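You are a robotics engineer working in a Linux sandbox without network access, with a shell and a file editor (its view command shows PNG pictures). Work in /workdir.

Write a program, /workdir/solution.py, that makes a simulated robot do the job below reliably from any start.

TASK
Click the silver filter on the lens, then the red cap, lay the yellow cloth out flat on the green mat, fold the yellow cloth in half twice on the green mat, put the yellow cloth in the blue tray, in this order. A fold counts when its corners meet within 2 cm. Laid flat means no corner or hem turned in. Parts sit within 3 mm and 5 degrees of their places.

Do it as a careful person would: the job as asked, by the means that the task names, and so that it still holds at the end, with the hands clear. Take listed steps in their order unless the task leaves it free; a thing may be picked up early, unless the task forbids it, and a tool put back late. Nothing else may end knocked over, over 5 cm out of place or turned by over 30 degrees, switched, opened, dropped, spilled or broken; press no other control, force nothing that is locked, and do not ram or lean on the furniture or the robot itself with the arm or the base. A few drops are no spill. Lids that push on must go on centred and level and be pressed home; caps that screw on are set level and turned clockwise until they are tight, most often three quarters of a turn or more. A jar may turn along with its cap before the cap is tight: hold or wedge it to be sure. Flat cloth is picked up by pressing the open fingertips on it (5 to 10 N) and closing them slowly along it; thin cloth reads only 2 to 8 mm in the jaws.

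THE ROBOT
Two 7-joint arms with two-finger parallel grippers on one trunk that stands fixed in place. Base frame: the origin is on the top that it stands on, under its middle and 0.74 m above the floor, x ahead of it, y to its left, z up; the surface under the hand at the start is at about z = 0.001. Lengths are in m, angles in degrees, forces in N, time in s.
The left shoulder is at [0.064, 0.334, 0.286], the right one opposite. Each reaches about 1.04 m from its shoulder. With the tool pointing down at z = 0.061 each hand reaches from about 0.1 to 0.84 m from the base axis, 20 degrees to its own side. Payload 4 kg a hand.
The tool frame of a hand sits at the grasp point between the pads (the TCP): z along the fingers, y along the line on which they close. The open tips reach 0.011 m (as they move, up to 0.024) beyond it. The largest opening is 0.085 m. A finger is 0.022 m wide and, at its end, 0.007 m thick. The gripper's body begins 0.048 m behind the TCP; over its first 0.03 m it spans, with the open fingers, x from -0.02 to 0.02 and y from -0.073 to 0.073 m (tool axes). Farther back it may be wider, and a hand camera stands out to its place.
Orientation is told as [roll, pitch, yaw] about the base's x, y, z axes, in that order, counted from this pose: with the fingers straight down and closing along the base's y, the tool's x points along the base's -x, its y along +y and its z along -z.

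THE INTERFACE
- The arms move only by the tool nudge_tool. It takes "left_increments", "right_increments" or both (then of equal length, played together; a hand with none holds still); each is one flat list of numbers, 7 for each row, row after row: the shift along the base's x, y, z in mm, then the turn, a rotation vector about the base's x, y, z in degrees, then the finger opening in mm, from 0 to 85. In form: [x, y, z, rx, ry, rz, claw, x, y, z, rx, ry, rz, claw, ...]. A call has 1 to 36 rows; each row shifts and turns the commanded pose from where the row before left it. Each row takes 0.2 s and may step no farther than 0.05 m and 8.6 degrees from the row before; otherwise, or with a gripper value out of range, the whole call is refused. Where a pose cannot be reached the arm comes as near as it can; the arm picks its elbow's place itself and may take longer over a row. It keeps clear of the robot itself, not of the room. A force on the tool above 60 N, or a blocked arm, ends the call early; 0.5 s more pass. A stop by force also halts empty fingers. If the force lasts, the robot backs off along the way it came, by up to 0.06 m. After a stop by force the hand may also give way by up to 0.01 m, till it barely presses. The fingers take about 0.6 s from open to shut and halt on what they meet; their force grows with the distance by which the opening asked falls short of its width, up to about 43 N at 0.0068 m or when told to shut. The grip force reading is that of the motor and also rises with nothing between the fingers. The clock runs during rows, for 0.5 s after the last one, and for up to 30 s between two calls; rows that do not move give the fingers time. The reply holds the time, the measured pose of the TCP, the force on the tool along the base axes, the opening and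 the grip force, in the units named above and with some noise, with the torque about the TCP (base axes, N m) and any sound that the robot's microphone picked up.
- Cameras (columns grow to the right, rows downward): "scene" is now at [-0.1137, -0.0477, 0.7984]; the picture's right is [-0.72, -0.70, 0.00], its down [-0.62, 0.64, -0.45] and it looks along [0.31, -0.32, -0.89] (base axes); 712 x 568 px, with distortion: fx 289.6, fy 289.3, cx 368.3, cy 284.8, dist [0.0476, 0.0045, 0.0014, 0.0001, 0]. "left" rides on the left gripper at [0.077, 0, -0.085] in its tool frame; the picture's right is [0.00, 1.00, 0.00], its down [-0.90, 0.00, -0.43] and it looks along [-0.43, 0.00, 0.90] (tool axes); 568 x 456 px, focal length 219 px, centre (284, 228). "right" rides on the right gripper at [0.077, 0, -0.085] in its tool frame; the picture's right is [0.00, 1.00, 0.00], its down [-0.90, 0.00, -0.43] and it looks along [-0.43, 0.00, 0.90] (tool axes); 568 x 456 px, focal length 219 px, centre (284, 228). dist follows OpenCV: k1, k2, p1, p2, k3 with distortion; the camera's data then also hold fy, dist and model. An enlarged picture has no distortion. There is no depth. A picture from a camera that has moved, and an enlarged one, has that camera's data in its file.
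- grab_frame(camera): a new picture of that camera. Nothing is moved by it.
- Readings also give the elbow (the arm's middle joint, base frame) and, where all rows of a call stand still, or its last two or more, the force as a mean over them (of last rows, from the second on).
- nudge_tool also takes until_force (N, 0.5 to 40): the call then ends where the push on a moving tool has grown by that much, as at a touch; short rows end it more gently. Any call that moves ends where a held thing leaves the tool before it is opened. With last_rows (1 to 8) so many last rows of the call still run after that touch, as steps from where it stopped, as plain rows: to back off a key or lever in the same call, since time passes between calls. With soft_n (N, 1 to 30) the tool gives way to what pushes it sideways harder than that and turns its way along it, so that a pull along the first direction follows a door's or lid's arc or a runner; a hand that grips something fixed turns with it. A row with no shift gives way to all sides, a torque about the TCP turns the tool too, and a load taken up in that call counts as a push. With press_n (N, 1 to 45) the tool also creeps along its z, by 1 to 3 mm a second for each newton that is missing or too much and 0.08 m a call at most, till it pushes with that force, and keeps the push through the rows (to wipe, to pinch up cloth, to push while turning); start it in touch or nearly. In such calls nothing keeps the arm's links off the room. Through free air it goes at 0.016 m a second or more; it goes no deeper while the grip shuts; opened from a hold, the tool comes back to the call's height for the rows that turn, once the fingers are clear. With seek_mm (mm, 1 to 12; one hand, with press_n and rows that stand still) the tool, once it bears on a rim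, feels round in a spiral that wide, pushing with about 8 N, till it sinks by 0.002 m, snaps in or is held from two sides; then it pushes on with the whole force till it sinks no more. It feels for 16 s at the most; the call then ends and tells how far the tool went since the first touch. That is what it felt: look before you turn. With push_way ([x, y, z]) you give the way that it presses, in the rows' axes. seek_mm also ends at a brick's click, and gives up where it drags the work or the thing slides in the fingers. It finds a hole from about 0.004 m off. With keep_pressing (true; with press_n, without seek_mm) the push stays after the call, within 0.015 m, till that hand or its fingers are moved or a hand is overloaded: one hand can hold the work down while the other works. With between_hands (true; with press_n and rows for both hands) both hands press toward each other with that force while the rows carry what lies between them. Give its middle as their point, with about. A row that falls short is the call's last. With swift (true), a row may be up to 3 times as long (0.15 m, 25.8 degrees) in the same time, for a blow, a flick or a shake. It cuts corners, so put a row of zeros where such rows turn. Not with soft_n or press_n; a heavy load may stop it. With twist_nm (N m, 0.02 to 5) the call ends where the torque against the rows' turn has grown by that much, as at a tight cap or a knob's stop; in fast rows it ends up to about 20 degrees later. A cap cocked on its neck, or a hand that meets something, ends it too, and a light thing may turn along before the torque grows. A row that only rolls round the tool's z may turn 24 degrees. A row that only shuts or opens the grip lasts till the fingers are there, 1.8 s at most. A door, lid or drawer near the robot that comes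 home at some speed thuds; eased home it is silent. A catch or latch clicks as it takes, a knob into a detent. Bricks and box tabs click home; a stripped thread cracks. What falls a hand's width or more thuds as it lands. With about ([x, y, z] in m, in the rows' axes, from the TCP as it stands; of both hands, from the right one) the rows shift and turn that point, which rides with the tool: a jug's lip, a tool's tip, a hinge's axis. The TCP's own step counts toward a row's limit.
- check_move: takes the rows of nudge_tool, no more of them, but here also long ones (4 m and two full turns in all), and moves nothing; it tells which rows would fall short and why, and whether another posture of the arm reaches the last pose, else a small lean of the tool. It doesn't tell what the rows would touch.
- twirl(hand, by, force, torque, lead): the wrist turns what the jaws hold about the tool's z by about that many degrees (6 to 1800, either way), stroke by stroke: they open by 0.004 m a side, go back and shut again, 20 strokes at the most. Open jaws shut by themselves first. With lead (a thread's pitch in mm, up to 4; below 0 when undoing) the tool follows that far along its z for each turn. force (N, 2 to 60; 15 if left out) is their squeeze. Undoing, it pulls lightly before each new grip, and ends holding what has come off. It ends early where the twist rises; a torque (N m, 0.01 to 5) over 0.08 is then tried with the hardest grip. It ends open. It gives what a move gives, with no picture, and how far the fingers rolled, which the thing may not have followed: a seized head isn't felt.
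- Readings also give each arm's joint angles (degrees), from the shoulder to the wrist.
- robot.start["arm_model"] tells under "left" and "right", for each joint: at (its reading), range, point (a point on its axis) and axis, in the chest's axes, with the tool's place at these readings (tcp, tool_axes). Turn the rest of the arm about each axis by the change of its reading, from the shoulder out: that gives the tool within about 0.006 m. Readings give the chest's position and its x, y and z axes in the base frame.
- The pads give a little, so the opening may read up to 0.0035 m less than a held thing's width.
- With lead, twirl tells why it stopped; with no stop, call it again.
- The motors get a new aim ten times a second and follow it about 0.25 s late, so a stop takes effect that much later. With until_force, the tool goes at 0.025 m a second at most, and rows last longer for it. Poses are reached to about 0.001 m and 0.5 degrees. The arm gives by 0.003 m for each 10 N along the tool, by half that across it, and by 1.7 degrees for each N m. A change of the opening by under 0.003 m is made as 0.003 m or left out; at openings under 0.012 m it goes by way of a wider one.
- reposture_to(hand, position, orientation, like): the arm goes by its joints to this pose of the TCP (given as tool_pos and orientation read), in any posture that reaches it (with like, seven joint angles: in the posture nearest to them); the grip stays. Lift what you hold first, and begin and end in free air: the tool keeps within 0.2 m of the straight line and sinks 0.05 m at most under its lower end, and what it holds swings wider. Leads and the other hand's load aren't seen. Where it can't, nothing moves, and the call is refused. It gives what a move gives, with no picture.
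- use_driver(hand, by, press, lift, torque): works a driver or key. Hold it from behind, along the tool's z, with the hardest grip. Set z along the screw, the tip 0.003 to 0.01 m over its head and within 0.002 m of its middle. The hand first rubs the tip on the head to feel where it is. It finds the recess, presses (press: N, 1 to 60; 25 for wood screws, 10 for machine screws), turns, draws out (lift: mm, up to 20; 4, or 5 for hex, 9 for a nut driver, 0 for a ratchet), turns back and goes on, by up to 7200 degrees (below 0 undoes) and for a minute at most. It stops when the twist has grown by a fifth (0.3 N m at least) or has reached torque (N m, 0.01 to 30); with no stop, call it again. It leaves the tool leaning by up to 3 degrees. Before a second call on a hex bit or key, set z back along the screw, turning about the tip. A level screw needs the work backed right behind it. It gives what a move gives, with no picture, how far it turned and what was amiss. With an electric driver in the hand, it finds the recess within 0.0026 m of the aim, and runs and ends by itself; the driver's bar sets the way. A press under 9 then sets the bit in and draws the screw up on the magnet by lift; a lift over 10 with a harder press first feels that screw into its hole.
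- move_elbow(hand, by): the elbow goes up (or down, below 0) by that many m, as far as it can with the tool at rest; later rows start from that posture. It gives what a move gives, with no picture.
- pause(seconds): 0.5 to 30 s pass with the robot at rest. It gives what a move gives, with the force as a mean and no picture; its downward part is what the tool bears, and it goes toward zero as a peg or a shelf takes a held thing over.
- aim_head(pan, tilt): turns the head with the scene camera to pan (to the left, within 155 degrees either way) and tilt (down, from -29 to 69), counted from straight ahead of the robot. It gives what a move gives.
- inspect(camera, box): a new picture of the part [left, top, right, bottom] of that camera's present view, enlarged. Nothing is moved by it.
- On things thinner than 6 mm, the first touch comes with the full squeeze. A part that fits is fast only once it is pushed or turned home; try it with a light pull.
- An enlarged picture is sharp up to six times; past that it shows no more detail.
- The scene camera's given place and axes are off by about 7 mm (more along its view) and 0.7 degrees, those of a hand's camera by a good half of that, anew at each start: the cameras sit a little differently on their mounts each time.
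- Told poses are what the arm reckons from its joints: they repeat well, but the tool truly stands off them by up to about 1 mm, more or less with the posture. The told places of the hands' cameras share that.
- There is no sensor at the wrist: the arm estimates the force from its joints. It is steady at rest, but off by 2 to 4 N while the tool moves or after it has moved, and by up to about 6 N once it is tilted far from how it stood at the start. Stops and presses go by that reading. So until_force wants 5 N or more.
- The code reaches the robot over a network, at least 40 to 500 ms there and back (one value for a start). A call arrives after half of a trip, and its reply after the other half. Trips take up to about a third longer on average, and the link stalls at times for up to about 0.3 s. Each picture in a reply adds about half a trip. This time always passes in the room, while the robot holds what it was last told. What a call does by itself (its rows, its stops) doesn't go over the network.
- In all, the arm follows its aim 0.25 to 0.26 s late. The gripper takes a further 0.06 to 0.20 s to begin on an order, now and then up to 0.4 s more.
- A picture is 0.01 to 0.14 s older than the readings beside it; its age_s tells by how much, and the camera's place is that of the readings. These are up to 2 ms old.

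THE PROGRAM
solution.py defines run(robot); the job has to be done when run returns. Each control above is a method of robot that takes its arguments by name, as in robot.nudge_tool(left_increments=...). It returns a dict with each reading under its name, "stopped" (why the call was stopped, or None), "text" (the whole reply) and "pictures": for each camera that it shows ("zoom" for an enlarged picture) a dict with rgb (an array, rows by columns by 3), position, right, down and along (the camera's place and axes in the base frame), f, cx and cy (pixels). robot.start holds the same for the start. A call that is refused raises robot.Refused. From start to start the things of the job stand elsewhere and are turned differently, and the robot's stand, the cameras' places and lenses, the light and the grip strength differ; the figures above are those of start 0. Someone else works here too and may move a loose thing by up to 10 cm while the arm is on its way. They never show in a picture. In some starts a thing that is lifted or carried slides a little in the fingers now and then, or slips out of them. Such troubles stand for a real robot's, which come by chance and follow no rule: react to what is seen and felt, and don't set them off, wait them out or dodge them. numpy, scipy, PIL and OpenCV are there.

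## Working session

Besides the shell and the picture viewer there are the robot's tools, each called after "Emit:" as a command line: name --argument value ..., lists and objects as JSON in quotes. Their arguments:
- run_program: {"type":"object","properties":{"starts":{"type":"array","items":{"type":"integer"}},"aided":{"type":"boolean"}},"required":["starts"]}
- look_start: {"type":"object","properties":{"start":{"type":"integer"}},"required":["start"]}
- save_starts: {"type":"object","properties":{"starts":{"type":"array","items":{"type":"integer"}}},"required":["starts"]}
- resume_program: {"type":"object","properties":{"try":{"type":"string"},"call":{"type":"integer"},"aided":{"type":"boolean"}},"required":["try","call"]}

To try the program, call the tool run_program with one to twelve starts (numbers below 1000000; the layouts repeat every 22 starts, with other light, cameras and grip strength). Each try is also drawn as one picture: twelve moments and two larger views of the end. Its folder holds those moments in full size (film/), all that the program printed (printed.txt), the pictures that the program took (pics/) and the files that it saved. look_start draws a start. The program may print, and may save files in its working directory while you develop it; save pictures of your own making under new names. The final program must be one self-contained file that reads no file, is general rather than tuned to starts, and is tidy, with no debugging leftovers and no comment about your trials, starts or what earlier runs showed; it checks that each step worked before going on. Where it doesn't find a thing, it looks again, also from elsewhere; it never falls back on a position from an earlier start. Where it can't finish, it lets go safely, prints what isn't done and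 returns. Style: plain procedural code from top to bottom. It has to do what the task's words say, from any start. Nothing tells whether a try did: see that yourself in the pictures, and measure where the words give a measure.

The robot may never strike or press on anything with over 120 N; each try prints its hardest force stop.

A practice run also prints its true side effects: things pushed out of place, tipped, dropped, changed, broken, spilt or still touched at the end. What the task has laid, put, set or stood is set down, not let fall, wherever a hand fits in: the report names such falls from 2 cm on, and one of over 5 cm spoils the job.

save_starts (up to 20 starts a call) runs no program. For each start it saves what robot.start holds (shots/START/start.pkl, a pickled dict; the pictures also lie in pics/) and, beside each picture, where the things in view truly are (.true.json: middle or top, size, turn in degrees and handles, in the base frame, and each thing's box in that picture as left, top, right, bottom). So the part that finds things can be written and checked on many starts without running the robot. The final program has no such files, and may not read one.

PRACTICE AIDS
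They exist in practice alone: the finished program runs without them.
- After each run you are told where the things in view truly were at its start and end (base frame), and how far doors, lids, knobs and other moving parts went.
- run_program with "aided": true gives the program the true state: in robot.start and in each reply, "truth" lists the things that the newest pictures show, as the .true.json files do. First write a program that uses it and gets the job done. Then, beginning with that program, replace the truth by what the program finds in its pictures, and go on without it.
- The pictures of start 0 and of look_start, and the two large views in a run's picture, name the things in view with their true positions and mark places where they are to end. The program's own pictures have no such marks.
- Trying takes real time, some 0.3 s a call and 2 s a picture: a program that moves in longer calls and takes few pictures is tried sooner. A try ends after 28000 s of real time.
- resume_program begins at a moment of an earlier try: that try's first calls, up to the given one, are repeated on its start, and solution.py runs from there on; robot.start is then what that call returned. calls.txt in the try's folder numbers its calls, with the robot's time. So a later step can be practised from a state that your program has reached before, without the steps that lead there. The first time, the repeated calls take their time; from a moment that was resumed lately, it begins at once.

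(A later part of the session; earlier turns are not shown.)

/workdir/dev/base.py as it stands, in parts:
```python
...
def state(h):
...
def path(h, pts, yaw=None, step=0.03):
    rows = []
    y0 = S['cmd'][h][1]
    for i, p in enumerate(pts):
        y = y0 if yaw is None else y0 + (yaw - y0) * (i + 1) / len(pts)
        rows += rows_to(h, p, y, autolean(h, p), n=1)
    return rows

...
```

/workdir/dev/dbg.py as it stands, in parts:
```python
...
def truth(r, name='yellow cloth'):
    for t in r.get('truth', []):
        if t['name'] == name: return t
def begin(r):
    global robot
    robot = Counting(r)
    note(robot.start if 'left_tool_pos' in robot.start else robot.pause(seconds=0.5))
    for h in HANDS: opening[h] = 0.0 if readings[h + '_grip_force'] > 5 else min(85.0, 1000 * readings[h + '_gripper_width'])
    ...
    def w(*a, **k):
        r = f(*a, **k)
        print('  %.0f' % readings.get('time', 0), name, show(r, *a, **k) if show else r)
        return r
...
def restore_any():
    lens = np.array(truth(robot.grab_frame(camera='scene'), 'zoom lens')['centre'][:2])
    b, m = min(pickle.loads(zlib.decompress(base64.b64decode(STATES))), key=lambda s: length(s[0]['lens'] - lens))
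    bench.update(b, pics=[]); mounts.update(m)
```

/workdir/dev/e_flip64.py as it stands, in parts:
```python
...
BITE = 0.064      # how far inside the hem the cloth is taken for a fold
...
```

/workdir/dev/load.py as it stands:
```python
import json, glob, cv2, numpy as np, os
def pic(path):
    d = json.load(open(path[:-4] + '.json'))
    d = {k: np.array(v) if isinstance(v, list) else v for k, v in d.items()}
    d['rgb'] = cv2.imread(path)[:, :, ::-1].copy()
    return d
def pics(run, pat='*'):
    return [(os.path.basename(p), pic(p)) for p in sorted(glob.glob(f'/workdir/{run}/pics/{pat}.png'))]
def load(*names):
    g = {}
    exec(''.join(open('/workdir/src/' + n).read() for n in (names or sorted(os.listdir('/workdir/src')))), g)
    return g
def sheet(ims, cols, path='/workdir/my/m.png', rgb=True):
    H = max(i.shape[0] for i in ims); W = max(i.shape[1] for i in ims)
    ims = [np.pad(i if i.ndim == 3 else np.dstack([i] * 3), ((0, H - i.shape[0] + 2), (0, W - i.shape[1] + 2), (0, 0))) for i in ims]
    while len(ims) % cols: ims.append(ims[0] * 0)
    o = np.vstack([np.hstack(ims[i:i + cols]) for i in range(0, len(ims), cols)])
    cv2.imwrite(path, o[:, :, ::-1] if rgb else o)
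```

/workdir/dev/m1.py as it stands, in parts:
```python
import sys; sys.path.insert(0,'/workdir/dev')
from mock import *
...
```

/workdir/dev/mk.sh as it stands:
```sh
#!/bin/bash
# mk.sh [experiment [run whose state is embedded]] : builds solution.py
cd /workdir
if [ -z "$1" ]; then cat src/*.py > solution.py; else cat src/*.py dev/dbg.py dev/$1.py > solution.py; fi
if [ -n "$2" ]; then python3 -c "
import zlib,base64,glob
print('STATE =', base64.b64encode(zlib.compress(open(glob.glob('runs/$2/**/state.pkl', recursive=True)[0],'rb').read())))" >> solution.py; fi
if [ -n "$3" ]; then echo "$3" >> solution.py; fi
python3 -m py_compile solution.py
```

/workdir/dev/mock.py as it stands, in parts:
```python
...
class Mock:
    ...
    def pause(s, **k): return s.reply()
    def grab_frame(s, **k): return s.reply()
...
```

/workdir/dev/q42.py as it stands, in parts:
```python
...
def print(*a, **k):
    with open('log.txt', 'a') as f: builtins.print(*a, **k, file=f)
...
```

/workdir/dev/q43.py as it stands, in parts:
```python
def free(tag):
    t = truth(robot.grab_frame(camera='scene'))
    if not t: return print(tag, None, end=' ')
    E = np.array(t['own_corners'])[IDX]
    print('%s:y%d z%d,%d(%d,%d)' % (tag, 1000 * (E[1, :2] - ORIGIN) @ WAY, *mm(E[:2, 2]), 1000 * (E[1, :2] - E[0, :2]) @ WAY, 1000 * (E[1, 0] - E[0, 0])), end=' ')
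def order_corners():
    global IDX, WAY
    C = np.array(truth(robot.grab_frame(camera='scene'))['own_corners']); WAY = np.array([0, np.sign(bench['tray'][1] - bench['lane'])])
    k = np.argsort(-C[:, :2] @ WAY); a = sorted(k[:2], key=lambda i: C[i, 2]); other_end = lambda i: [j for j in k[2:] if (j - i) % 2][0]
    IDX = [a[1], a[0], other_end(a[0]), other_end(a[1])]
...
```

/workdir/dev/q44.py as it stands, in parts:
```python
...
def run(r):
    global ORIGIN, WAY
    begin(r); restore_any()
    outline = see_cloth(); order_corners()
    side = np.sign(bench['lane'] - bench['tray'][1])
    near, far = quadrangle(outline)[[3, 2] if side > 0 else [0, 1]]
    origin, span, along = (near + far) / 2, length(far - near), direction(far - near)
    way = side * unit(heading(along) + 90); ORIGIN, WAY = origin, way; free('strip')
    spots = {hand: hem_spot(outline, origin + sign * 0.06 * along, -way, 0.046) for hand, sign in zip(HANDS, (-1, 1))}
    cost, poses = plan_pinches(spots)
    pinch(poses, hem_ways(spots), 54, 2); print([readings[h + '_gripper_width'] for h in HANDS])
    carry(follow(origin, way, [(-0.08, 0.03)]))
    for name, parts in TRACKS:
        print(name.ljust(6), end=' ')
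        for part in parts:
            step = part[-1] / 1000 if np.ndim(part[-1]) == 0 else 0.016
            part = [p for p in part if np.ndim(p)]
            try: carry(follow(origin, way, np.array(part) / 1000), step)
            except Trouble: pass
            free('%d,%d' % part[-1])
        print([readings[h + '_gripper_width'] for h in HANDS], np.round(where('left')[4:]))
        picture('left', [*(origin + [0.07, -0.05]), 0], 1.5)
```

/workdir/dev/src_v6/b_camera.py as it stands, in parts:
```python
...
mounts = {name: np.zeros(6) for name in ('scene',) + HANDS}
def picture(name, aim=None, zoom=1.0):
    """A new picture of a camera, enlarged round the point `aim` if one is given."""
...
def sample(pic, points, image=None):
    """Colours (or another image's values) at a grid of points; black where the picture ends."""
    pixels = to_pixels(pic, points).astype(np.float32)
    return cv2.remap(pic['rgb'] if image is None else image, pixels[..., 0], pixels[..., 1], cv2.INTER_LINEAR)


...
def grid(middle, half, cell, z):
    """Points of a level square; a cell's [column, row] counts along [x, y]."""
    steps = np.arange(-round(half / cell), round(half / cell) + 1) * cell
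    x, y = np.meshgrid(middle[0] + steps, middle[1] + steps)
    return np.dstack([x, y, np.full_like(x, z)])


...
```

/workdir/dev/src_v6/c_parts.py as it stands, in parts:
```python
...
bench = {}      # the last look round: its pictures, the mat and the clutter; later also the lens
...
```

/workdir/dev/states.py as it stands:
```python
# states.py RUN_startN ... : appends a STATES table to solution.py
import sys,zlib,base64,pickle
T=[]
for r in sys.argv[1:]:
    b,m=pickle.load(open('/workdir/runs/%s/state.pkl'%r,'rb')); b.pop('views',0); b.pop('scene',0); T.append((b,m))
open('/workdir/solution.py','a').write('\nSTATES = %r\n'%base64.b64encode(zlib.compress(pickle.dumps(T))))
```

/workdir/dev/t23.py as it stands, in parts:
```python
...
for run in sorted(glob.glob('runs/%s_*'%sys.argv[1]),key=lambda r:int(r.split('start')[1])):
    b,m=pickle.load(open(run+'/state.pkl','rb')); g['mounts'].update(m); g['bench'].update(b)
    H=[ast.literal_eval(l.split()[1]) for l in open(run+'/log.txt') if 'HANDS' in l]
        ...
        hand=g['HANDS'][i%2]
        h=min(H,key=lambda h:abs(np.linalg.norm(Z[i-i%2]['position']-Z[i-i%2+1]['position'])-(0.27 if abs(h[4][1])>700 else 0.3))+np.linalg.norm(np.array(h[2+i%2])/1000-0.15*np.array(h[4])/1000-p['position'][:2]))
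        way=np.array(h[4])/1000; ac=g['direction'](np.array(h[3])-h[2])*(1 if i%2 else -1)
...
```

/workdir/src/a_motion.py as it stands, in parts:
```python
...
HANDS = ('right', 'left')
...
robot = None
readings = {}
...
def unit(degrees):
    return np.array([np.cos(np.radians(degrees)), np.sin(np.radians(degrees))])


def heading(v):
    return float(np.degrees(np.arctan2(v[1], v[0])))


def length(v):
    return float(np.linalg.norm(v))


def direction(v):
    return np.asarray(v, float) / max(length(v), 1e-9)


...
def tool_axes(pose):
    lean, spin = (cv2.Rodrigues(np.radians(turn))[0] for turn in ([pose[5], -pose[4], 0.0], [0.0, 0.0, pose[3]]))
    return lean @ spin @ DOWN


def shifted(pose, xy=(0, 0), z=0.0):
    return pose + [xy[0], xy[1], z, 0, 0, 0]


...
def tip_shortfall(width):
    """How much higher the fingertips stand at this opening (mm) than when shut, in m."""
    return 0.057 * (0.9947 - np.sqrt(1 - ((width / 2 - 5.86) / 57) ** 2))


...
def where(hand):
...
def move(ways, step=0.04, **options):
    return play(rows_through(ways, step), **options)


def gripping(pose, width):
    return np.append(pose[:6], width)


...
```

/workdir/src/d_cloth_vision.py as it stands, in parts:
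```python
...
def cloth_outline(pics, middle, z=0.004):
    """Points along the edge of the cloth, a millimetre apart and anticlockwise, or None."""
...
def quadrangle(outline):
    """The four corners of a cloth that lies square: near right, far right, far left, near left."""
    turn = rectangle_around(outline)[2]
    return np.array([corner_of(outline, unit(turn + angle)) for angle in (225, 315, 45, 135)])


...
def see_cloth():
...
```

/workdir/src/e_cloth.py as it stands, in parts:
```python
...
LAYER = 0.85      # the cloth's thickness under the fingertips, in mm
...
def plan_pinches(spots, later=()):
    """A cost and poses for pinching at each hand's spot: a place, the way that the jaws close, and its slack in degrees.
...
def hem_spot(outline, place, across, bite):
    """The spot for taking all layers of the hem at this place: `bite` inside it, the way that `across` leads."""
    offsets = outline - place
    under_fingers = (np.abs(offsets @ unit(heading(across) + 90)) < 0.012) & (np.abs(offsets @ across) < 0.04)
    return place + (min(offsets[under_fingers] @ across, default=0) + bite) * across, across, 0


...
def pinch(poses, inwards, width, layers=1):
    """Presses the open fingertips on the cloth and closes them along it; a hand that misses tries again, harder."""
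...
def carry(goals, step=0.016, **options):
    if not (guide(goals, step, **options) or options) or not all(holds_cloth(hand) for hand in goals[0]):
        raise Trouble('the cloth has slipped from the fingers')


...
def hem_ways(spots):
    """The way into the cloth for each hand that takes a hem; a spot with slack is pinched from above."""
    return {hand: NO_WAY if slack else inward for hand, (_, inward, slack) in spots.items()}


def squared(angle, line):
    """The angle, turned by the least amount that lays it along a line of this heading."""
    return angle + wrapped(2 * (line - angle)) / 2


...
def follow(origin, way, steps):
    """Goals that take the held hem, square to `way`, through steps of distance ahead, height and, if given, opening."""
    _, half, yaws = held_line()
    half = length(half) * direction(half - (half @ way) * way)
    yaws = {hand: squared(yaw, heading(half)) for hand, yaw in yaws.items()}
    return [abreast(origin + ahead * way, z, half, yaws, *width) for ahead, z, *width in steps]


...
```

Emit:
resume_program --try "118_start11" --call 102 --aided true

```text
start 11: the program ran to its end; ended at 400 s after 74 calls; force stops 0; side effects: lens cloth is still touched; picture: runs/119_start11/film.png
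truly, at the start (base frame, m): zoom lens middle [0.29, -0.135, 0.033], turned 160.0 degrees; silver filter middle [0.143, -0.12, 0.011], turned -12.0 degrees; red cap middle [0.167, 0.017, 0.007], turned 60.0 degrees; yellow cloth middle [0.202, -0.45, 0.012], its own corners [[0.063, -0.529, 0.015], [0.211, -0.664, 0.003], [0.282, -0.356, 0.003], [0.266, -0.253, 0.011]], 43% lying open; green mat top [0.228, -0.43, 0.002], turned 90.0 degrees; lens tray top [0.16, -0.837, 0.004], turned -90.0 degrees; white stock carton middle [0.558, -0.6, 0.038], turned -84.0 degrees; white stock carton middle [0.57, -0.678, 0.038], turned -93.0 degrees; dusting brush middle [0.548, -0.481, 0.004], turned -65.0 degrees; dust blower middle [0.568, -0.37, 0.063], turned 90.0 degrees; white stock carton middle [0.558, -0.756, 0.038], turned -88.0 degrees; white stock carton middle [0.563, -0.24, 0.03], turned -86.0 degrees; white stock carton middle [0.57, -0.834, 0.038], turned -99.0 degrees
truly, at the end (base frame, m): zoom lens middle [0.29, -0.135, 0.033], turned 160.0 degrees; silver filter middle [0.143, -0.12, 0.011], turned -12.0 degrees; red cap middle [0.167, 0.017, 0.007], turned 60.0 degrees; yellow cloth middle [0.36, -0.373, 0.034], its own corners [[0.461, -0.246, 0.003], [0.463, -0.268, 0.006], [0.419, -0.379, 0.137], [0.429, -0.387, 0.101]], 30% lying open; green mat top [0.228, -0.43, 0.002], turned 90.0 degrees; lens tray top [0.16, -0.837, 0.004], turned -90.0 degrees; dust blower middle [0.568, -0.37, 0.063], turned 90.0 degrees; dusting brush middle [0.548, -0.481, 0.004], turned -65.0 degrees; white stock carton middle [0.563, -0.24, 0.03], turned -86.0 degrees; white stock carton middle [0.558, -0.6, 0.038], turned -84.0 degrees; white stock carton middle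 [0.57, -0.678, 0.038], turned -93.0 degrees; white stock carton middle [0.558, -0.756, 0.038], turned -88.0 degrees
strip:y-345 z5,3(-2,4) [0.0075, 0.0041]
J      -150,200:y-338 z5,3(-4,4) 60,293:y-3 z5,3(-5,3) -15,295:y-2 z5,3(-4,3) -60,287:y-2 z5,3(-3,3) -100,278:y-14 z4,3(20,-3) -175,229:y-16 z6,3(20,-2) -250,180:y-32 z6,3(19,-2) -150,105:y-32 z6,3(19,-2) [0.0048, 0.0037] [ -5. -20.]
drag   -290,120:y-32 z6,3(19,-2) -170,105:y-32 z6,3(19,-2) [0.0048, 0.0037] [ -4. -23.]
Jlow   100,293:y26 z3,3(-19,-7) -60,278:y22 z5,3(21,-1) -190,180:y21 z6,3(21,-2) -270,70:y21 z6,3(21,-2) -130,105:y21 z6,3(21,-2) [0.0048, 0.0037] [ -6. -18.]
Jfast  60,293:y-23 z5,4(-18,-6) -250,180:y-36 z7,3(21,-3) -150,105:y-36 z6,3(21,-4) [0.0044, 0.0037] [ -4. -20.]
comb   0,340:y-7 z31,11(-2,-10) -5,290:y3 z3,5(16,4) -90,247:y4 z8,3(9,1) -233,170:y-1 z6,3(22,-1) -280,130:y-20 z6,3(21,-2) -170,105:y-20 z6,3(21,-1) [0.0044, 0.0037] [ -6. -23.]
```

```bash
cd /workdir; python3 - <<'E'
import cv2,glob,numpy as np
ims=[]
for st in (11,4,12,1,15,17,20,8):
    fs=sorted(glob.glob('runs/118_start%d/pics/*zoom.png'%st))
    v=cv2.imread(fs[-3])[130:400,330:568]; v=cv2.resize(v,None,fx=1.5,fy=1.5,interpolation=cv2.INTER_CUBIC); cv2.putText(v,str(st),(3,14),0,0.5,(255,255,255)); ims.append(v)
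cv2.imwrite('my/m.png',np.vstack([np.hstack(ims[:4]),np.hstack(ims[4:])]))
E
```

```text
(no output)
```

View /workdir/my/m.png

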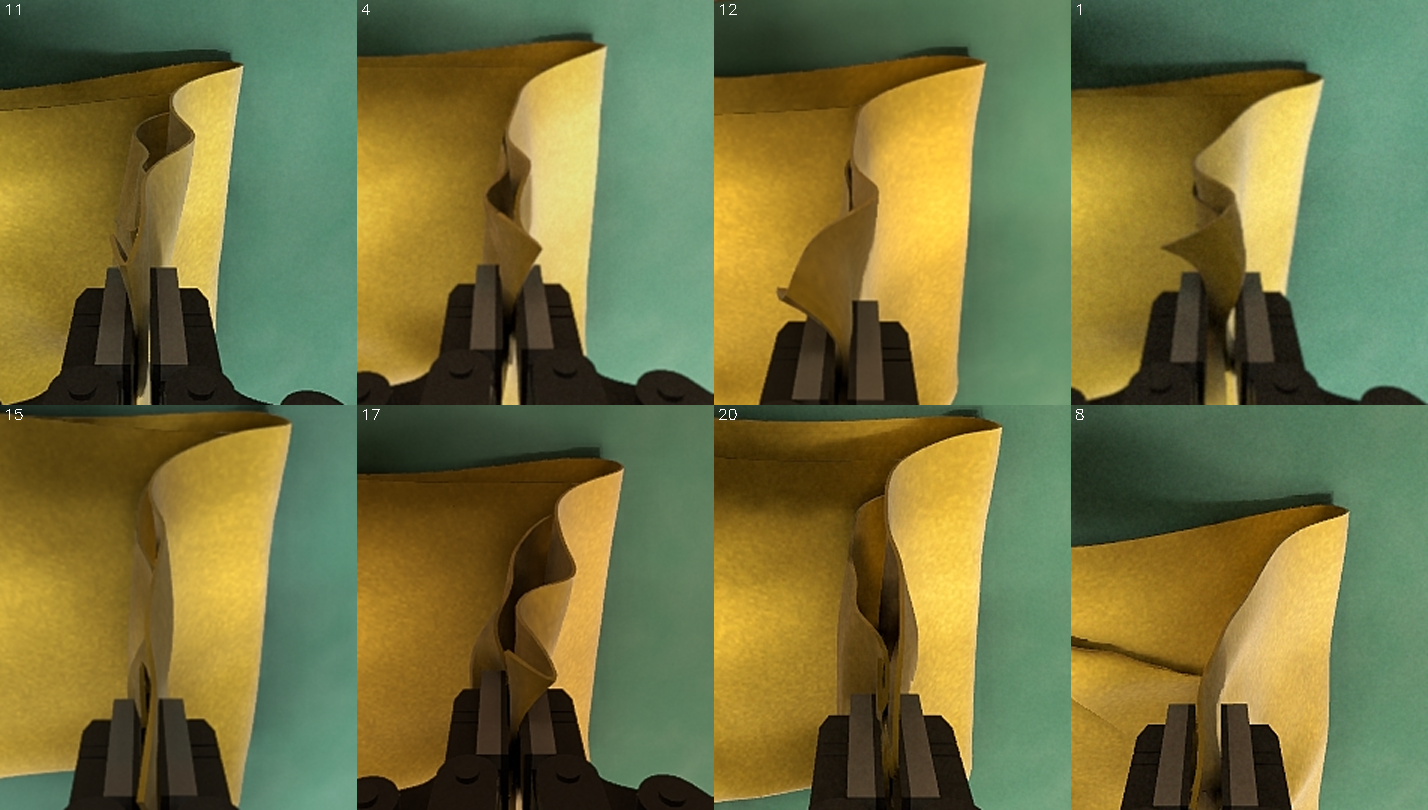

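```bash
cd /workdir; python3 - <<'E'
s=open('dev/q43.py').read()
head=s[:s.index('BACK =')]
open('dev/q45.py','w').write(head+'''
def held(tag):
    t = truth(robot.grab_frame(camera='scene')); E = np.array(t['own_corners'])[IDX]; h = where('left')
    print(tag, ' '.join('%d,%d,%d' % (1000 * (c[:2] - h[:2]) @ WAY, 1000 * (c[0] - h[0]), 1000 * (c[2] - h[2])) for c in E[[3, 2]]), [round(1e4 * readings[h + '_gripper_width']) for h in HANDS], end=' ')
def run(r):
    global ORIGIN, WAY
    begin(r); restore_any()
    outline = see_cloth(); order_corners()
    side = np.sign(bench['lane'] - bench['tray'][1])
    near, far = quadrangle(outline)[[3, 2] if side > 0 else [0, 1]]
    origin, span, along = (near + far) / 2, length(far - near), direction(far - near)
    way = side * unit(heading(along) + 90); ORIGIN, WAY = origin, way; free('strip')
    spots = {hand: hem_spot(outline, origin + sign * HALF * along, -way, BITE) for hand, sign in zip(HANDS, (-1, 1))}
    cost, poses = plan_pinches(spots)
    pinch(poses, hem_ways(spots), OPEN, 2); held('pinched'); picture('left', where('left')[:3], 4)
    carry(follow(origin, way, [(-0.08, 0.03), (-0.15, 0.1)])); held('lifted'); picture('left', where('left')[:3], 4)
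    d = BITE - 0.046
    carry(follow(origin, way, [(-0.15, 0.2), (0.06, 0.293 - d), (-0.015, 0.295 - d), (-0.1, 0.278 - d), (-0.25, 0.18 - d)])); free('rolled'); held('held')
    print()
''')
E
dev/mk.sh q45 "" "HALF, BITE, OPEN = 0.06, 0.038, 46"; python3 dev/states.py 118_start11
```

```text
(no output)
```

Emit:
resume_program --try "118_start11" --call 102 --aided true

```text
start 11: the program ran to its end; ended at 322 s after 25 calls; force stops 0; side effects: lens cloth is still touched; picture: runs/120_start11/film.png
truly, at the start (base frame, m): zoom lens middle [0.29, -0.135, 0.033], turned 160.0 degrees; silver filter middle [0.143, -0.12, 0.011], turned -12.0 degrees; red cap middle [0.167, 0.017, 0.007], turned 60.0 degrees; yellow cloth middle [0.202, -0.45, 0.012], its own corners [[0.063, -0.529, 0.015], [0.211, -0.664, 0.003], [0.282, -0.356, 0.003], [0.266, -0.253, 0.011]], 43% lying open; green mat top [0.228, -0.43, 0.002], turned 90.0 degrees; lens tray top [0.16, -0.837, 0.004], turned -90.0 degrees; white stock carton middle [0.558, -0.6, 0.038], turned -84.0 degrees; white stock carton middle [0.57, -0.678, 0.038], turned -93.0 degrees; dusting brush middle [0.548, -0.481, 0.004], turned -65.0 degrees; dust blower middle [0.568, -0.37, 0.063], turned 90.0 degrees; white stock carton middle [0.558, -0.756, 0.038], turned -88.0 degrees; white stock carton middle [0.563, -0.24, 0.03], turned -86.0 degrees; white stock carton middle [0.57, -0.834, 0.038], turned -99.0 degrees
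truly, at the end (base frame, m): zoom lens middle [0.29, -0.135, 0.033], turned 160.0 degrees; silver filter middle [0.143, -0.12, 0.011], turned -12.0 degrees; red cap middle [0.167, 0.017, 0.007], turned 60.0 degrees; yellow cloth middle [0.369, -0.392, 0.084], its own corners [[0.483, -0.254, 0.003], [0.479, -0.319, 0.013], [0.414, -0.461, 0.197], [0.423, -0.469, 0.189]], 28% lying open; green mat top [0.228, -0.43, 0.002], turned 90.0 degrees; lens tray top [0.16, -0.837, 0.004], turned -90.0 degrees; dust blower middle [0.568, -0.37, 0.063], turned 90.0 degrees; dusting brush middle [0.548, -0.481, 0.004], turned -65.0 degrees; white stock carton middle [0.558, -0.6, 0.038], turned -84.0 degrees; white stock carton middle [0.563, -0.24, 0.03], turned -86.0 degrees; white stock carton middle [0.57, -0.678, 0.038], turned -93.0 degrees; white stock carton middle [0.558, -0.756, 0.038], turned -88.0 degrees; white stock carton middle [0.57, -0.834, 0.038], turned -99.0 degrees
strip:y-346 z5,3(-2,4) pinched 7,13,11 1,22,5 [85, 41] lifted 8,13,10 2,21,4 [85, 31] rolled:y-27 z13,3(65,4) held 10,11,7 3,21,0 [82, 31]
```

```bash
cd /workdir; dev/mk.sh q45 "" "HALF, BITE, OPEN = 0.06, 0.054, 62"; python3 dev/states.py 118_start11
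```

```text
(no output)
```

Emit:
resume_program --try "118_start11" --call 102 --aided true

```text
start 11: the program ran to its end; ended at 325 s after 25 calls; force stops 0; side effects: lens cloth is still touched; picture: runs/121_start11/film.png
truly, at the start (base frame, m): zoom lens middle [0.29, -0.135, 0.033], turned 160.0 degrees; silver filter middle [0.143, -0.12, 0.011], turned -12.0 degrees; red cap middle [0.167, 0.017, 0.007], turned 60.0 degrees; yellow cloth middle [0.202, -0.45, 0.012], its own corners [[0.063, -0.529, 0.015], [0.211, -0.664, 0.003], [0.282, -0.356, 0.003], [0.266, -0.253, 0.011]], 43% lying open; green mat top [0.228, -0.43, 0.002], turned 90.0 degrees; lens tray top [0.16, -0.837, 0.004], turned -90.0 degrees; white stock carton middle [0.558, -0.6, 0.038], turned -84.0 degrees; white stock carton middle [0.57, -0.678, 0.038], turned -93.0 degrees; dusting brush middle [0.548, -0.481, 0.004], turned -65.0 degrees; dust blower middle [0.568, -0.37, 0.063], turned 90.0 degrees; white stock carton middle [0.558, -0.756, 0.038], turned -88.0 degrees; white stock carton middle [0.563, -0.24, 0.03], turned -86.0 degrees; white stock carton middle [0.57, -0.834, 0.038], turned -99.0 degrees
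truly, at the end (base frame, m): zoom lens middle [0.29, -0.135, 0.033], turned 160.0 degrees; silver filter middle [0.143, -0.12, 0.011], turned -12.0 degrees; red cap middle [0.167, 0.017, 0.007], turned 60.0 degrees; yellow cloth middle [0.344, -0.389, 0.066], its own corners [[0.448, -0.248, 0.005], [0.465, -0.286, 0.011], [0.415, -0.463, 0.184], [0.292, -0.413, 0.08]], 32% lying open; green mat top [0.228, -0.43, 0.002], turned 90.0 degrees; lens tray top [0.16, -0.837, 0.004], turned -90.0 degrees; dusting brush middle [0.548, -0.481, 0.004], turned -65.0 degrees; dust blower middle [0.568, -0.37, 0.063], turned 90.0 degrees; white stock carton middle [0.558, -0.6, 0.038], turned -84.0 degrees; white stock carton middle [0.563, -0.24, 0.03], turned -86.0 degrees; white stock carton middle [0.57, -0.678, 0.038], turned -93.0 degrees; white stock carton middle [0.558, -0.756, 0.038], turned -88.0 degrees; white stock carton middle [0.57, -0.834, 0.038], turned -99.0 degrees; blue tray middle [0.16, -0.837, 0.014], turned -90.0 degrees
strip:y-346 z5,3(-2,4)    ! 299.8 ['left hand out of reach, approached as far as the arm can: row 4 (row 4: the arm would meet the other arm; short by 0.015 m and 1.0 degrees)', 'right hand out of reach, approached as far as the arm c
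   ! 302.2 ['right hand out of reach, approached as far as the arm can: row 1 (row 1: the arm would meet the other arm; short by 0.026 m and 1.0 degrees)']
   ! 306.6 ['the right forearm leant on something, up to 29 N']
pinched 2,13,14 28,15,0 [44, 31]    ! 310.3 ['the right forearm leant on something, up to 15 N']
lifted 4,14,12 57,-73,-87 [41, 27] rolled:y-25 z11,5(36,-17) held 8,13,11 47,-109,-92 [41, 27]
```

```bash
cd /workdir; cat > dev/t25.py <<'E'
import sys,glob,cv2,numpy as np
rows=[]
for r in sys.argv[1:]:
    R=glob.glob('/workdir/runs/%s_*'%r)[0]; ims=[]
    for f in sorted(glob.glob(R+'/pics/*zoom.png'))[-2:]:
        v=cv2.resize(cv2.imread(f),None,fx=0.62,fy=0.62,interpolation=cv2.INTER_AREA); cv2.putText(v,r,(3,14),0,0.5,(255,255,255)); ims.append(v)
    rows.append(np.vstack(ims))
cv2.imwrite('/workdir/my/m.png',np.hstack(rows))
E
python3 dev/t25.py 120 121
```

```text
(no output)
```

View /workdir/my/m.png

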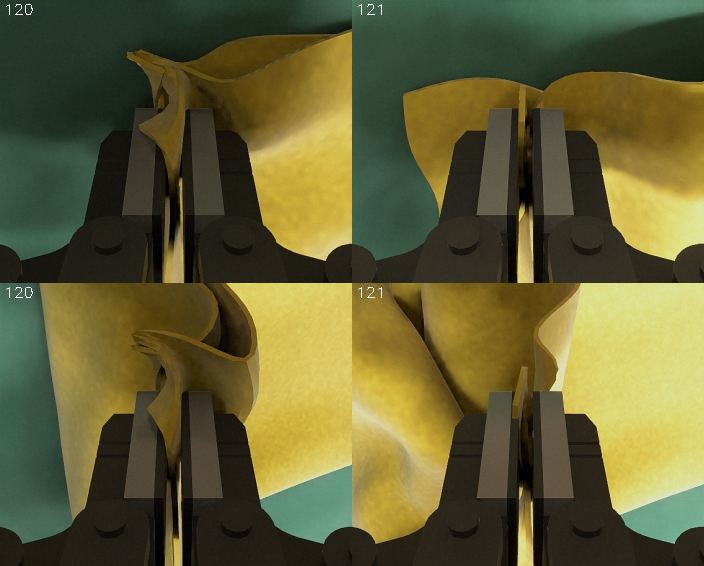

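```bash
cd /workdir; python3 - <<'E'
s=open('dev/q45.py').read()
s=s[:s.index("    d = BITE")]+'''    for name, parts in TRACKS:
        print('\\n', name.ljust(6), end=' ')
        for part in parts:
            step = part[-1] / 1000 if np.ndim(part[-1]) == 0 else 0.016
            part = [p for p in part if np.ndim(p)]
            try: carry(follow(origin, way, np.array(part) / 1000), step)
            except Trouble: pass
            free('%d,%d' % part[-1])
    held('held')
TRACKS = [('J', [[(-130, 200), (100, 290)], [(20, 295), (-60, 280), (-200, 190)], [(-280, 190)]]),
          ('comb', [[(-100, 300), (40, 350)], [(35, 295), (-50, 250), (-190, 180)], [(-280, 180)]])]
'''
open('dev/q45.py','w').write(s)
E
dev/mk.sh q45 "" "HALF, BITE, OPEN = 0.06, 0.038, 46"; python3 dev/states.py 118_start11
```

```text
(no output)
```

Emit:
resume_program --try "118_start11" --call 102 --aided true

```text
start 11: the program ran to its end; ended at 342 s after 36 calls; force stops 0; side effects: lens cloth is still touched; picture: runs/122_start11/film.png
truly, at the start (base frame, m): zoom lens middle [0.29, -0.135, 0.033], turned 160.0 degrees; silver filter middle [0.143, -0.12, 0.011], turned -12.0 degrees; red cap middle [0.167, 0.017, 0.007], turned 60.0 degrees; yellow cloth middle [0.202, -0.45, 0.012], its own corners [[0.063, -0.529, 0.015], [0.211, -0.664, 0.003], [0.282, -0.356, 0.003], [0.266, -0.253, 0.011]], 43% lying open; green mat top [0.228, -0.43, 0.002], turned 90.0 degrees; lens tray top [0.16, -0.837, 0.004], turned -90.0 degrees; white stock carton middle [0.558, -0.6, 0.038], turned -84.0 degrees; white stock carton middle [0.57, -0.678, 0.038], turned -93.0 degrees; dusting brush middle [0.548, -0.481, 0.004], turned -65.0 degrees; dust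 blower middle [0.568, -0.37, 0.063], turned 90.0 degrees; white stock carton middle [0.558, -0.756, 0.038], turned -88.0 degrees; white stock carton middle [0.563, -0.24, 0.03], turned -86.0 degrees; white stock carton middle [0.57, -0.834, 0.038], turned -99.0 degrees
truly, at the end (base frame, m): zoom lens middle [0.29, -0.135, 0.033], turned 160.0 degrees; silver filter middle [0.143, -0.12, 0.011], turned -12.0 degrees; red cap middle [0.167, 0.017, 0.007], turned 60.0 degrees; yellow cloth middle [0.359, -0.424, 0.079], its own corners [[0.446, -0.314, 0.003], [0.437, -0.316, 0.003], [0.422, -0.486, 0.208], [0.418, -0.5, 0.185]], 25% lying open; green mat top [0.228, -0.43, 0.002], turned 90.0 degrees; lens tray top [0.16, -0.837, 0.004], turned -90.0 degrees; dusting brush middle [0.548, -0.481, 0.004], turned -65.0 degrees; white stock carton middle [0.558, -0.6, 0.038], turned -84.0 degrees; dust blower middle [0.568, -0.37, 0.063], turned 90.0 degrees; white stock carton middle [0.57, -0.678, 0.038], turned -93.0 degrees; white stock carton middle [0.563, -0.24, 0.03], turned -86.0 degrees; white stock carton middle [0.558, -0.756, 0.038], turned -88.0 degrees; white stock carton middle [0.57, -0.834, 0.038], turned -99.0 degrees; blue tray middle [0.16, -0.837, 0.014], turned -90.0 degrees
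strip:y-344 z5,3(-2,4) pinched 8,28,28 1,21,6 [71, 44] lifted 12,27,27 2,20,6 [48, 31] 
 J      100,290:y27 z5,5(-32,2) -200,190:y22 z12,3(60,0) -280,190:y-57 z12,3(59,-3) 
 comb   40,350:y17 z50,15(2,1) -190,180:y7 z3,3(2,8) -280,180:y-89 z3,3(2,9) held 16,24,27 2,20,4 [44, 27]
```

```bash
cd /workdir; dev/mk.sh q45 "" "HALF, BITE, OPEN = 0.06, 0.031, 42"; python3 dev/states.py 118_start11
```

```text
(no output)
```

Emit:
resume_program --try "118_start11" --call 102 --aided true

```text
start 11: the program ran to its end; ended at 352 s after 40 calls; force stops 0; side effects: lens cloth is still touched; picture: runs/123_start11/film.png
truly, at the start (base frame, m): zoom lens middle [0.29, -0.135, 0.033], turned 160.0 degrees; silver filter middle [0.143, -0.12, 0.011], turned -12.0 degrees; red cap middle [0.167, 0.017, 0.007], turned 60.0 degrees; yellow cloth middle [0.202, -0.45, 0.012], its own corners [[0.063, -0.529, 0.015], [0.211, -0.664, 0.003], [0.282, -0.356, 0.003], [0.266, -0.253, 0.011]], 43% lying open; green mat top [0.228, -0.43, 0.002], turned 90.0 degrees; lens tray top [0.16, -0.837, 0.004], turned -90.0 degrees; white stock carton middle [0.558, -0.6, 0.038], turned -84.0 degrees; white stock carton middle [0.57, -0.678, 0.038], turned -93.0 degrees; dusting brush middle [0.548, -0.481, 0.004], turned -65.0 degrees; dust blower middle [0.568, -0.37, 0.063], turned 90.0 degrees; white stock carton middle [0.558, -0.756, 0.038], turned -88.0 degrees; white stock carton middle [0.563, -0.24, 0.03], turned -86.0 degrees; white stock carton middle [0.57, -0.834, 0.038], turned -99.0 degrees
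truly, at the end (base frame, m): zoom lens middle [0.29, -0.135, 0.033], turned 160.0 degrees; silver filter middle [0.143, -0.12, 0.011], turned -12.0 degrees; red cap middle [0.167, 0.017, 0.007], turned 60.0 degrees; yellow cloth middle [0.367, -0.431, 0.073], its own corners [[0.486, -0.303, 0.003], [0.484, -0.314, 0.004], [0.416, -0.474, 0.214], [0.425, -0.499, 0.163]], 32% lying open; green mat top [0.228, -0.43, 0.002], turned 90.0 degrees; lens tray top [0.16, -0.837, 0.004], turned -90.0 degrees; dusting brush middle [0.548, -0.481, 0.004], turned -65.0 degrees; dust blower middle [0.568, -0.37, 0.063], turned 90.0 degrees; white stock carton middle [0.57, -0.678, 0.038], turned -93.0 degrees; white stock carton middle [0.563, -0.24, 0.03], turned -86.0 degrees; white stock carton middle [0.558, -0.756, 0.038], turned -88.0 degrees; white stock carton middle [0.57, -0.834, 0.038], turned -99.0 degrees; blue tray middle [0.16, -0.837, 0.014], turned -90.0 degrees
strip:y-345 z5,3(-2,4) pinched 4,16,42 17,26,-1 [37, 31] lifted 15,18,39 8,24,-18 [37, 31] 
 J      100,290:y32 z3,1(-1,4) -200,190:y-8 z3,3(6,4) -280,190:y-96 z3,3(6,4) 
 comb   40,350:y19 z40,37(5,-3) -190,180:y15 z4,1(11,3) -280,180:y-75 z4,3(11,2) held 27,16,34 3,25,-16 [37, 31]
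```

```bash
cd /workdir; python3 dev/t25.py 122 123
```

```text
(no output)
```

View /workdir/my/m.png

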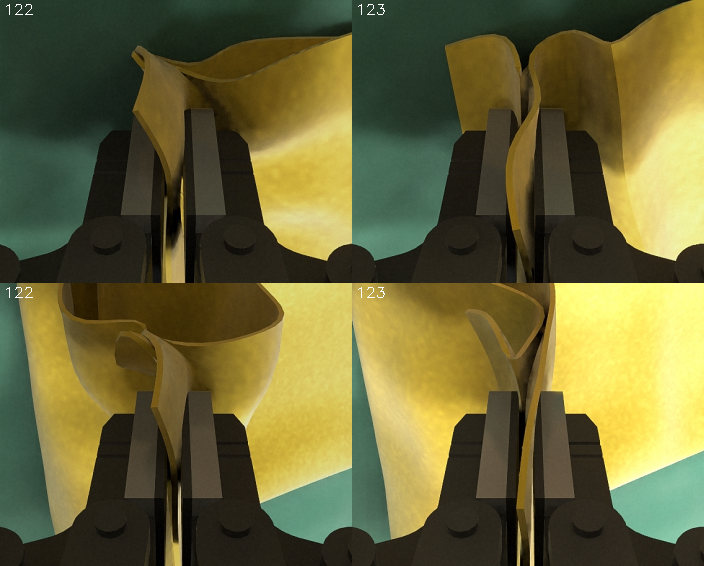

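```bash
cd /workdir; for s in 1 4 6 10 12 17; do echo "== $s"; grep -A12 -E "see_cloth.*a0\.5" runs/112_start$s/log.txt | grep -E "see_cloth|TRUE|fold" | cut -c1-200 | head -6; done; python3 - <<'E'
import cv2,glob,numpy as np
ims=[]
for st in (6,10,12,17):
    fs=sorted(glob.glob('runs/112_start%d/pics/*zoom.png'%st)); print(st,[f[-12:-9] for f in fs])
E
```

```text
== 1
  439 see_cloth #138 (a0.512,[164,350,167,367],(0.49,[[452,-531,8],[462,-536,3],[429,-191,3],[442,-189,15]]))
    fold [(327,-233,363,6,0),(423,-236,183,-3,0)]  [41, 99]
  TRUE landed [[470,-347,7],[464,-349,3],[446,-300,13],[444,-296,31]] 0.24
  TRUE released [[476,-344,11],[465,-349,3],[449,-311,29],[457,-358,6]] 0.27
  568 see_cloth #185 (a0.282,[179,176,181,177],(0.28,[[472,-349,8],[462,-351,3],[464,-342,30],[451,-362,3]]))
  TRUE down [[37,-904,26],[318,-741,1],[45,-890,51],[38,-901,13]] 0.32
== 4
  561 see_cloth #195 (a0.504,[163,357,172,362],(0.5,[[463,-540,8],[459,-191,5],[465,-188,3],[465,-542,3]]))
    fold [(338,-245,360,6,0),(440,-249,180,3,0)]  [45, 45]
  TRUE landed [[455,-356,17],[451,-306,16],[455,-308,11],[455,-361,3]] 0.24
  TRUE released [[460,-359,7],[460,-321,31],[461,-306,8],[455,-361,3]] 0.25
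  see_cloth (a0.272,[165,181,187,177],(0.27,[[463,-360,5],[459,-374,13],[463,-362,16],[456,-361,3]]))
  TRUE end [[463,-360,5],[459,-374,13],[463,-362,16],[456,-361,3]] 0.27
== 6
  288 see_cloth #98 (a0.512,[174,347,176,363],(0.51,[[468,-547,3],[469,-544,5],[477,-198,4],[474,-197,3]]))
    fold [(343,-248,359,6,0),(449,-257,179,6,0)]  [41, 52]
  TRUE landed [[461,-369,4],[461,-365,5],[471,-308,11],[458,-312,13]] 0.25
  TRUE released [[461,-369,3],[462,-366,5],[469,-332,28],[456,-337,17]] 0.25
  413 see_cloth #146 (a0.275,[175,174,185,189],(0.27,[[463,-370,3],[465,-367,4],[469,-384,5],[469,-366,20]]))
  TRUE down [[28,-909,13],[32,-907,11],[22,-916,11],[27,-913,36]] 0.25
== 10
  304 see_cloth #100 (a0.517,[173,350,176,361],(0.51,[[471,-515,3],[471,-509,5],[480,-164,3],[474,-163,3]]))
    fold [(347,-211,359,12,0),(453,-220,179,0,0)]  [38, 38]
  TRUE landed [[477,-336,3],[476,-330,5],[481,-277,13],[469,-276,12]] 0.24
  TRUE released [[477,-336,3],[476,-331,5],[484,-290,18],[471,-275,12]] 0.25
  431 see_cloth #148 (a0.277,[176,171,189,181],(0.27,[[480,-335,3],[479,-330,5],[484,-341,6],[486,-327,9]]))
  TRUE down [[65,-852,16],[73,-845,11],[63,-857,13],[68,-852,23]] 0.25
== 12
  299 see_cloth #106 (a0.516,[174,348,176,361],(0.51,[[471,-510,3],[471,-507,5],[471,-161,5],[472,-161,3]]))
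    fold [(338,-212,360,6,0),(444,-220,180,-6,0)]  [41, 48]
  TRUE landed [[471,-325,3],[470,-323,5],[476,-266,17],[470,-268,15]] 0.25
  TRUE released [[471,-325,3],[471,-322,5],[475,-283,18],[469,-262,14]] 0.26
  414 see_cloth #154 (a0.279,[168,177,187,173],(0.28,[[471,-325,3],[471,-322,5],[471,-337,6],[481,-306,9]]))
  TRUE down [[39,-851,9],[44,-843,15],[33,-857,24],[43,-846,23]] 0.25
== 17
  315 see_cloth #99 (a0.518,[174,353,167,365],(0.5,[[469,-549,3],[475,-546,3],[475,-195,5],[470,-196,5]]))
    fold [(351,-250,360,6,0),(448,-255,180,3,0)]  [48, 40]
  TRUE landed [[466,-365,3],[470,-361,3],[473,-309,14],[456,-307,12]] 0.25
  TRUE released [[466,-365,3],[471,-361,3],[471,-322,23],[454,-303,10]] 0.25
  448 see_cloth #146 (a0.274,[180,178,188,167],(0.27,[[466,-365,3],[472,-361,3],[468,-380,7],[461,-361,10]]))
  TRUE down [[191,-910,13],[191,-912,11],[187,-918,25],[208,-903,43]] 0.25
6 ['098', '099', '102', '103', '125', '126', '128', '129', '132', '133', '136', '137', '140', '141']
10 ['101', '102', '105', '106', '128', '129', '131', '132', '135', '136', '139', '140', '143', '144']
12 ['110', '111', '114', '115', '137', '138', '140', '141', '144', '145', '148', '149', '152', '153']
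17 ['103', '104', '107', '108', '130', '131', '133', '134', '137', '138', '141', '142', '145', '146']
```

```bash
cd /workdir; python3 - <<'E'
import sys; sys.path.insert(0,'/workdir/dev')
from load import *
import pickle,re
g=load(); globals().update(g)
ims=[]
for st in (11,4,12,1,20,17):
    run='runs/118_start%d'%st
    b,m=pickle.load(open(run+'/state.pkl','rb')); mounts.update(m); bench.update(b)
    P=[dict(p,name=n[4:-4]) for n,p in pics(run) if n[4:-4] in ('right','left') and not n.startswith('000')]
    pairs=[(a,c) for a,c in zip(P,P[1:]) if abs(a['position'][1]-b['lane']-0.125)<0.03 and abs(c['position'][1]-b['lane']+0.095)<0.03 and abs(a['position'][0]-0.3)<0.02]
    O=cloth_outline(pairs[-1],(0.3,b['lane']))
    pts=grid(O.mean(0),0.115,0.0005,0.005); v=sample(pairs[-1][0],pts)[::-1].copy()
    cv2.putText(v,str(st),(3,14),0,0.5,(255,255,255)); ims.append(v)
sheet(ims,3)
E
```

```text
(no output)
```

View /workdir/my/m.png

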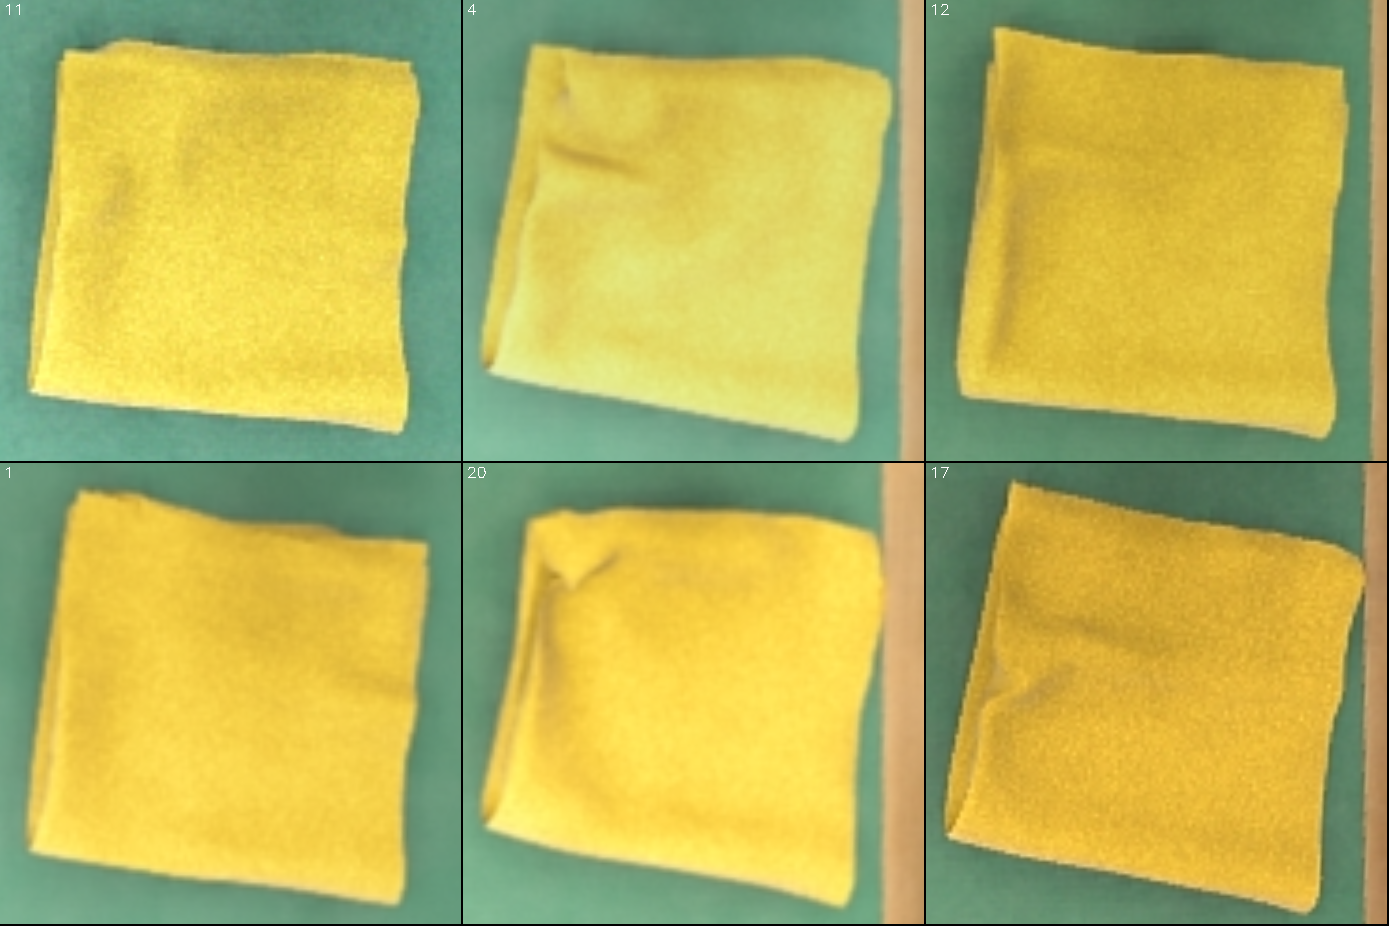

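```bash
cd /workdir; python3 - <<'E'
s=open('dev/q45.py').read()
s=s[:s.index("def run(r)")]+'''
def way2(pose, inward, P):
    widths = [*np.linspace(P['open'], 12, int(np.ceil((P['open'] - 12) / P['step'])) + 1), 0]
    lay = np.interp(widths, [12, P['mid'] - 7, P['mid'], 99], [P['late'], P['late'], P['early'], P['early']])
    tilts = np.degrees(np.arcsin(lay * LAYER / (np.maximum(widths, 12) + 7)))
    return [gripping(pose + [*(-inward * (w + P['slide'] * (P['open'] - w)) / 2000), -tip_shortfall(w), 0, *((t + P['lean']) * inward)], w) for w, t in zip(widths, tilts)]
def run(r):
    global ORIGIN, WAY
    begin(r); restore_any(); order_corners()
    P = dict(bite=38, open=46, step=7, early=2, late=2, mid=30, slide=0, lean=0, press=10); P.update(OPTS); print(OPTS)
    C = np.array(truth(robot.grab_frame(camera='scene'))['own_corners'])[IDX]
    R0 = {h: where(h) for h in HANDS}
    way = np.array([0.07, 0.9975]) if WAY0 is None else WAY0
    poses = {}
    for h in HANDS:
        p = R0[h].copy(); p[:3] += 0.07 * tool_axes(p)[:, 2]; p[2] = 0.002
        way = unit(squared(90, p[3] + 90)); poses[h] = shifted(p, way * (46 - P['bite']) / 1000)
    origin = (poses['left'] + poses['right'])[:2] / 2 + way * P['bite'] / 1000; ORIGIN, WAY = origin, way
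    print('bites', [round(1000 * (c[:2] - poses['left'][:2]) @ way) for c in C[[3, 2]]], end=' ')
    ways = {h: way2(shifted(poses[h], z=0.004), -way, P) for h in HANDS}
    move({h: [w[0] + [0, 0, z, 0, 0, 0, 0] for z in (0.03, 0.012, 0.006, 0)] for h, w in ways.items()})
    move({h: w[:1] * 3 + w + w[-1:] for h, w in ways.items()}, press_n=P['press'], push_way=[0, 0, -1])
    picture('left', where('left')[:3] - [0, 0.03, 0], 2.5); held('pinched')
    carry(follow(origin, way, [(-0.08, 0.03), (-0.15, 0.2), (-0.1, 0.3), (-0.08, 0.37)]), 0.03); robot.pause(seconds=0.5); free('hang'); held('held')
    picture('left', where('left')[:3], 3); print()
WAY0 = None
'''
open('dev/q46.py','w').write(s)
E
cat > dev/x.sh <<'E'
#!/bin/bash
cd /workdir; dev/mk.sh q46 "" "OPTS = dict($2)"; python3 dev/states.py $1; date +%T
E
chmod +x dev/x.sh; dev/x.sh 118_start11 "press=22"
```

```text
19:55:48
```

Emit:
resume_program --try "118_start11" --call 106 --aided true

```text
start 11: the program ran to its end; ended at 303 s after 13 calls; force stops 0; side effects: lens cloth is still touched; picture: runs/124_start11/film.png
truly, at the start (base frame, m): zoom lens middle [0.29, -0.135, 0.033], turned 160.0 degrees; silver filter middle [0.143, -0.12, 0.011], turned -12.0 degrees; red cap middle [0.167, 0.017, 0.007], turned 60.0 degrees; yellow cloth middle [0.202, -0.45, 0.012], its own corners [[0.063, -0.529, 0.015], [0.211, -0.664, 0.003], [0.282, -0.356, 0.003], [0.266, -0.253, 0.011]], 43% lying open; green mat top [0.228, -0.43, 0.002], turned 90.0 degrees; lens tray top [0.16, -0.837, 0.004], turned -90.0 degrees; white stock carton middle [0.558, -0.6, 0.038], turned -84.0 degrees; white stock carton middle [0.57, -0.678, 0.038], turned -93.0 degrees; dusting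 brush middle [0.548, -0.481, 0.004], turned -65.0 degrees; dust blower middle [0.568, -0.37, 0.063], turned 90.0 degrees; white stock carton middle [0.558, -0.756, 0.038], turned -88.0 degrees; white stock carton middle [0.563, -0.24, 0.03], turned -86.0 degrees; white stock carton middle [0.57, -0.834, 0.038], turned -99.0 degrees
truly, at the end (base frame, m): zoom lens middle [0.29, -0.135, 0.033], turned 160.0 degrees; silver filter middle [0.143, -0.12, 0.011], turned -12.0 degrees; red cap middle [0.167, 0.017, 0.007], turned 60.0 degrees; yellow cloth middle [0.357, -0.295, 0.208], its own corners [[0.426, -0.313, 0.023], [0.436, -0.321, 0.03], [0.435, -0.28, 0.379], [0.392, -0.273, 0.333]], 5% lying open; green mat top [0.228, -0.43, 0.002], turned 90.0 degrees; white stock carton middle [0.563, -0.24, 0.03], turned -86.0 degrees; dust blower middle [0.568, -0.37, 0.063], turned 90.0 degrees; dusting brush middle [0.548, -0.481, 0.004], turned -65.0 degrees
{'press': 22}
bites [33, 32] pinched 17,12,26 16,15,0 [37, 44] hang:y-92 z31,23(7,-11) held 20,21,24 23,-21,-21 [27, 20]
```

```bash
cd /workdir; dev/x.sh 118_start11 "early=1.2,late=1.2"
```

```text
19:57:24
```

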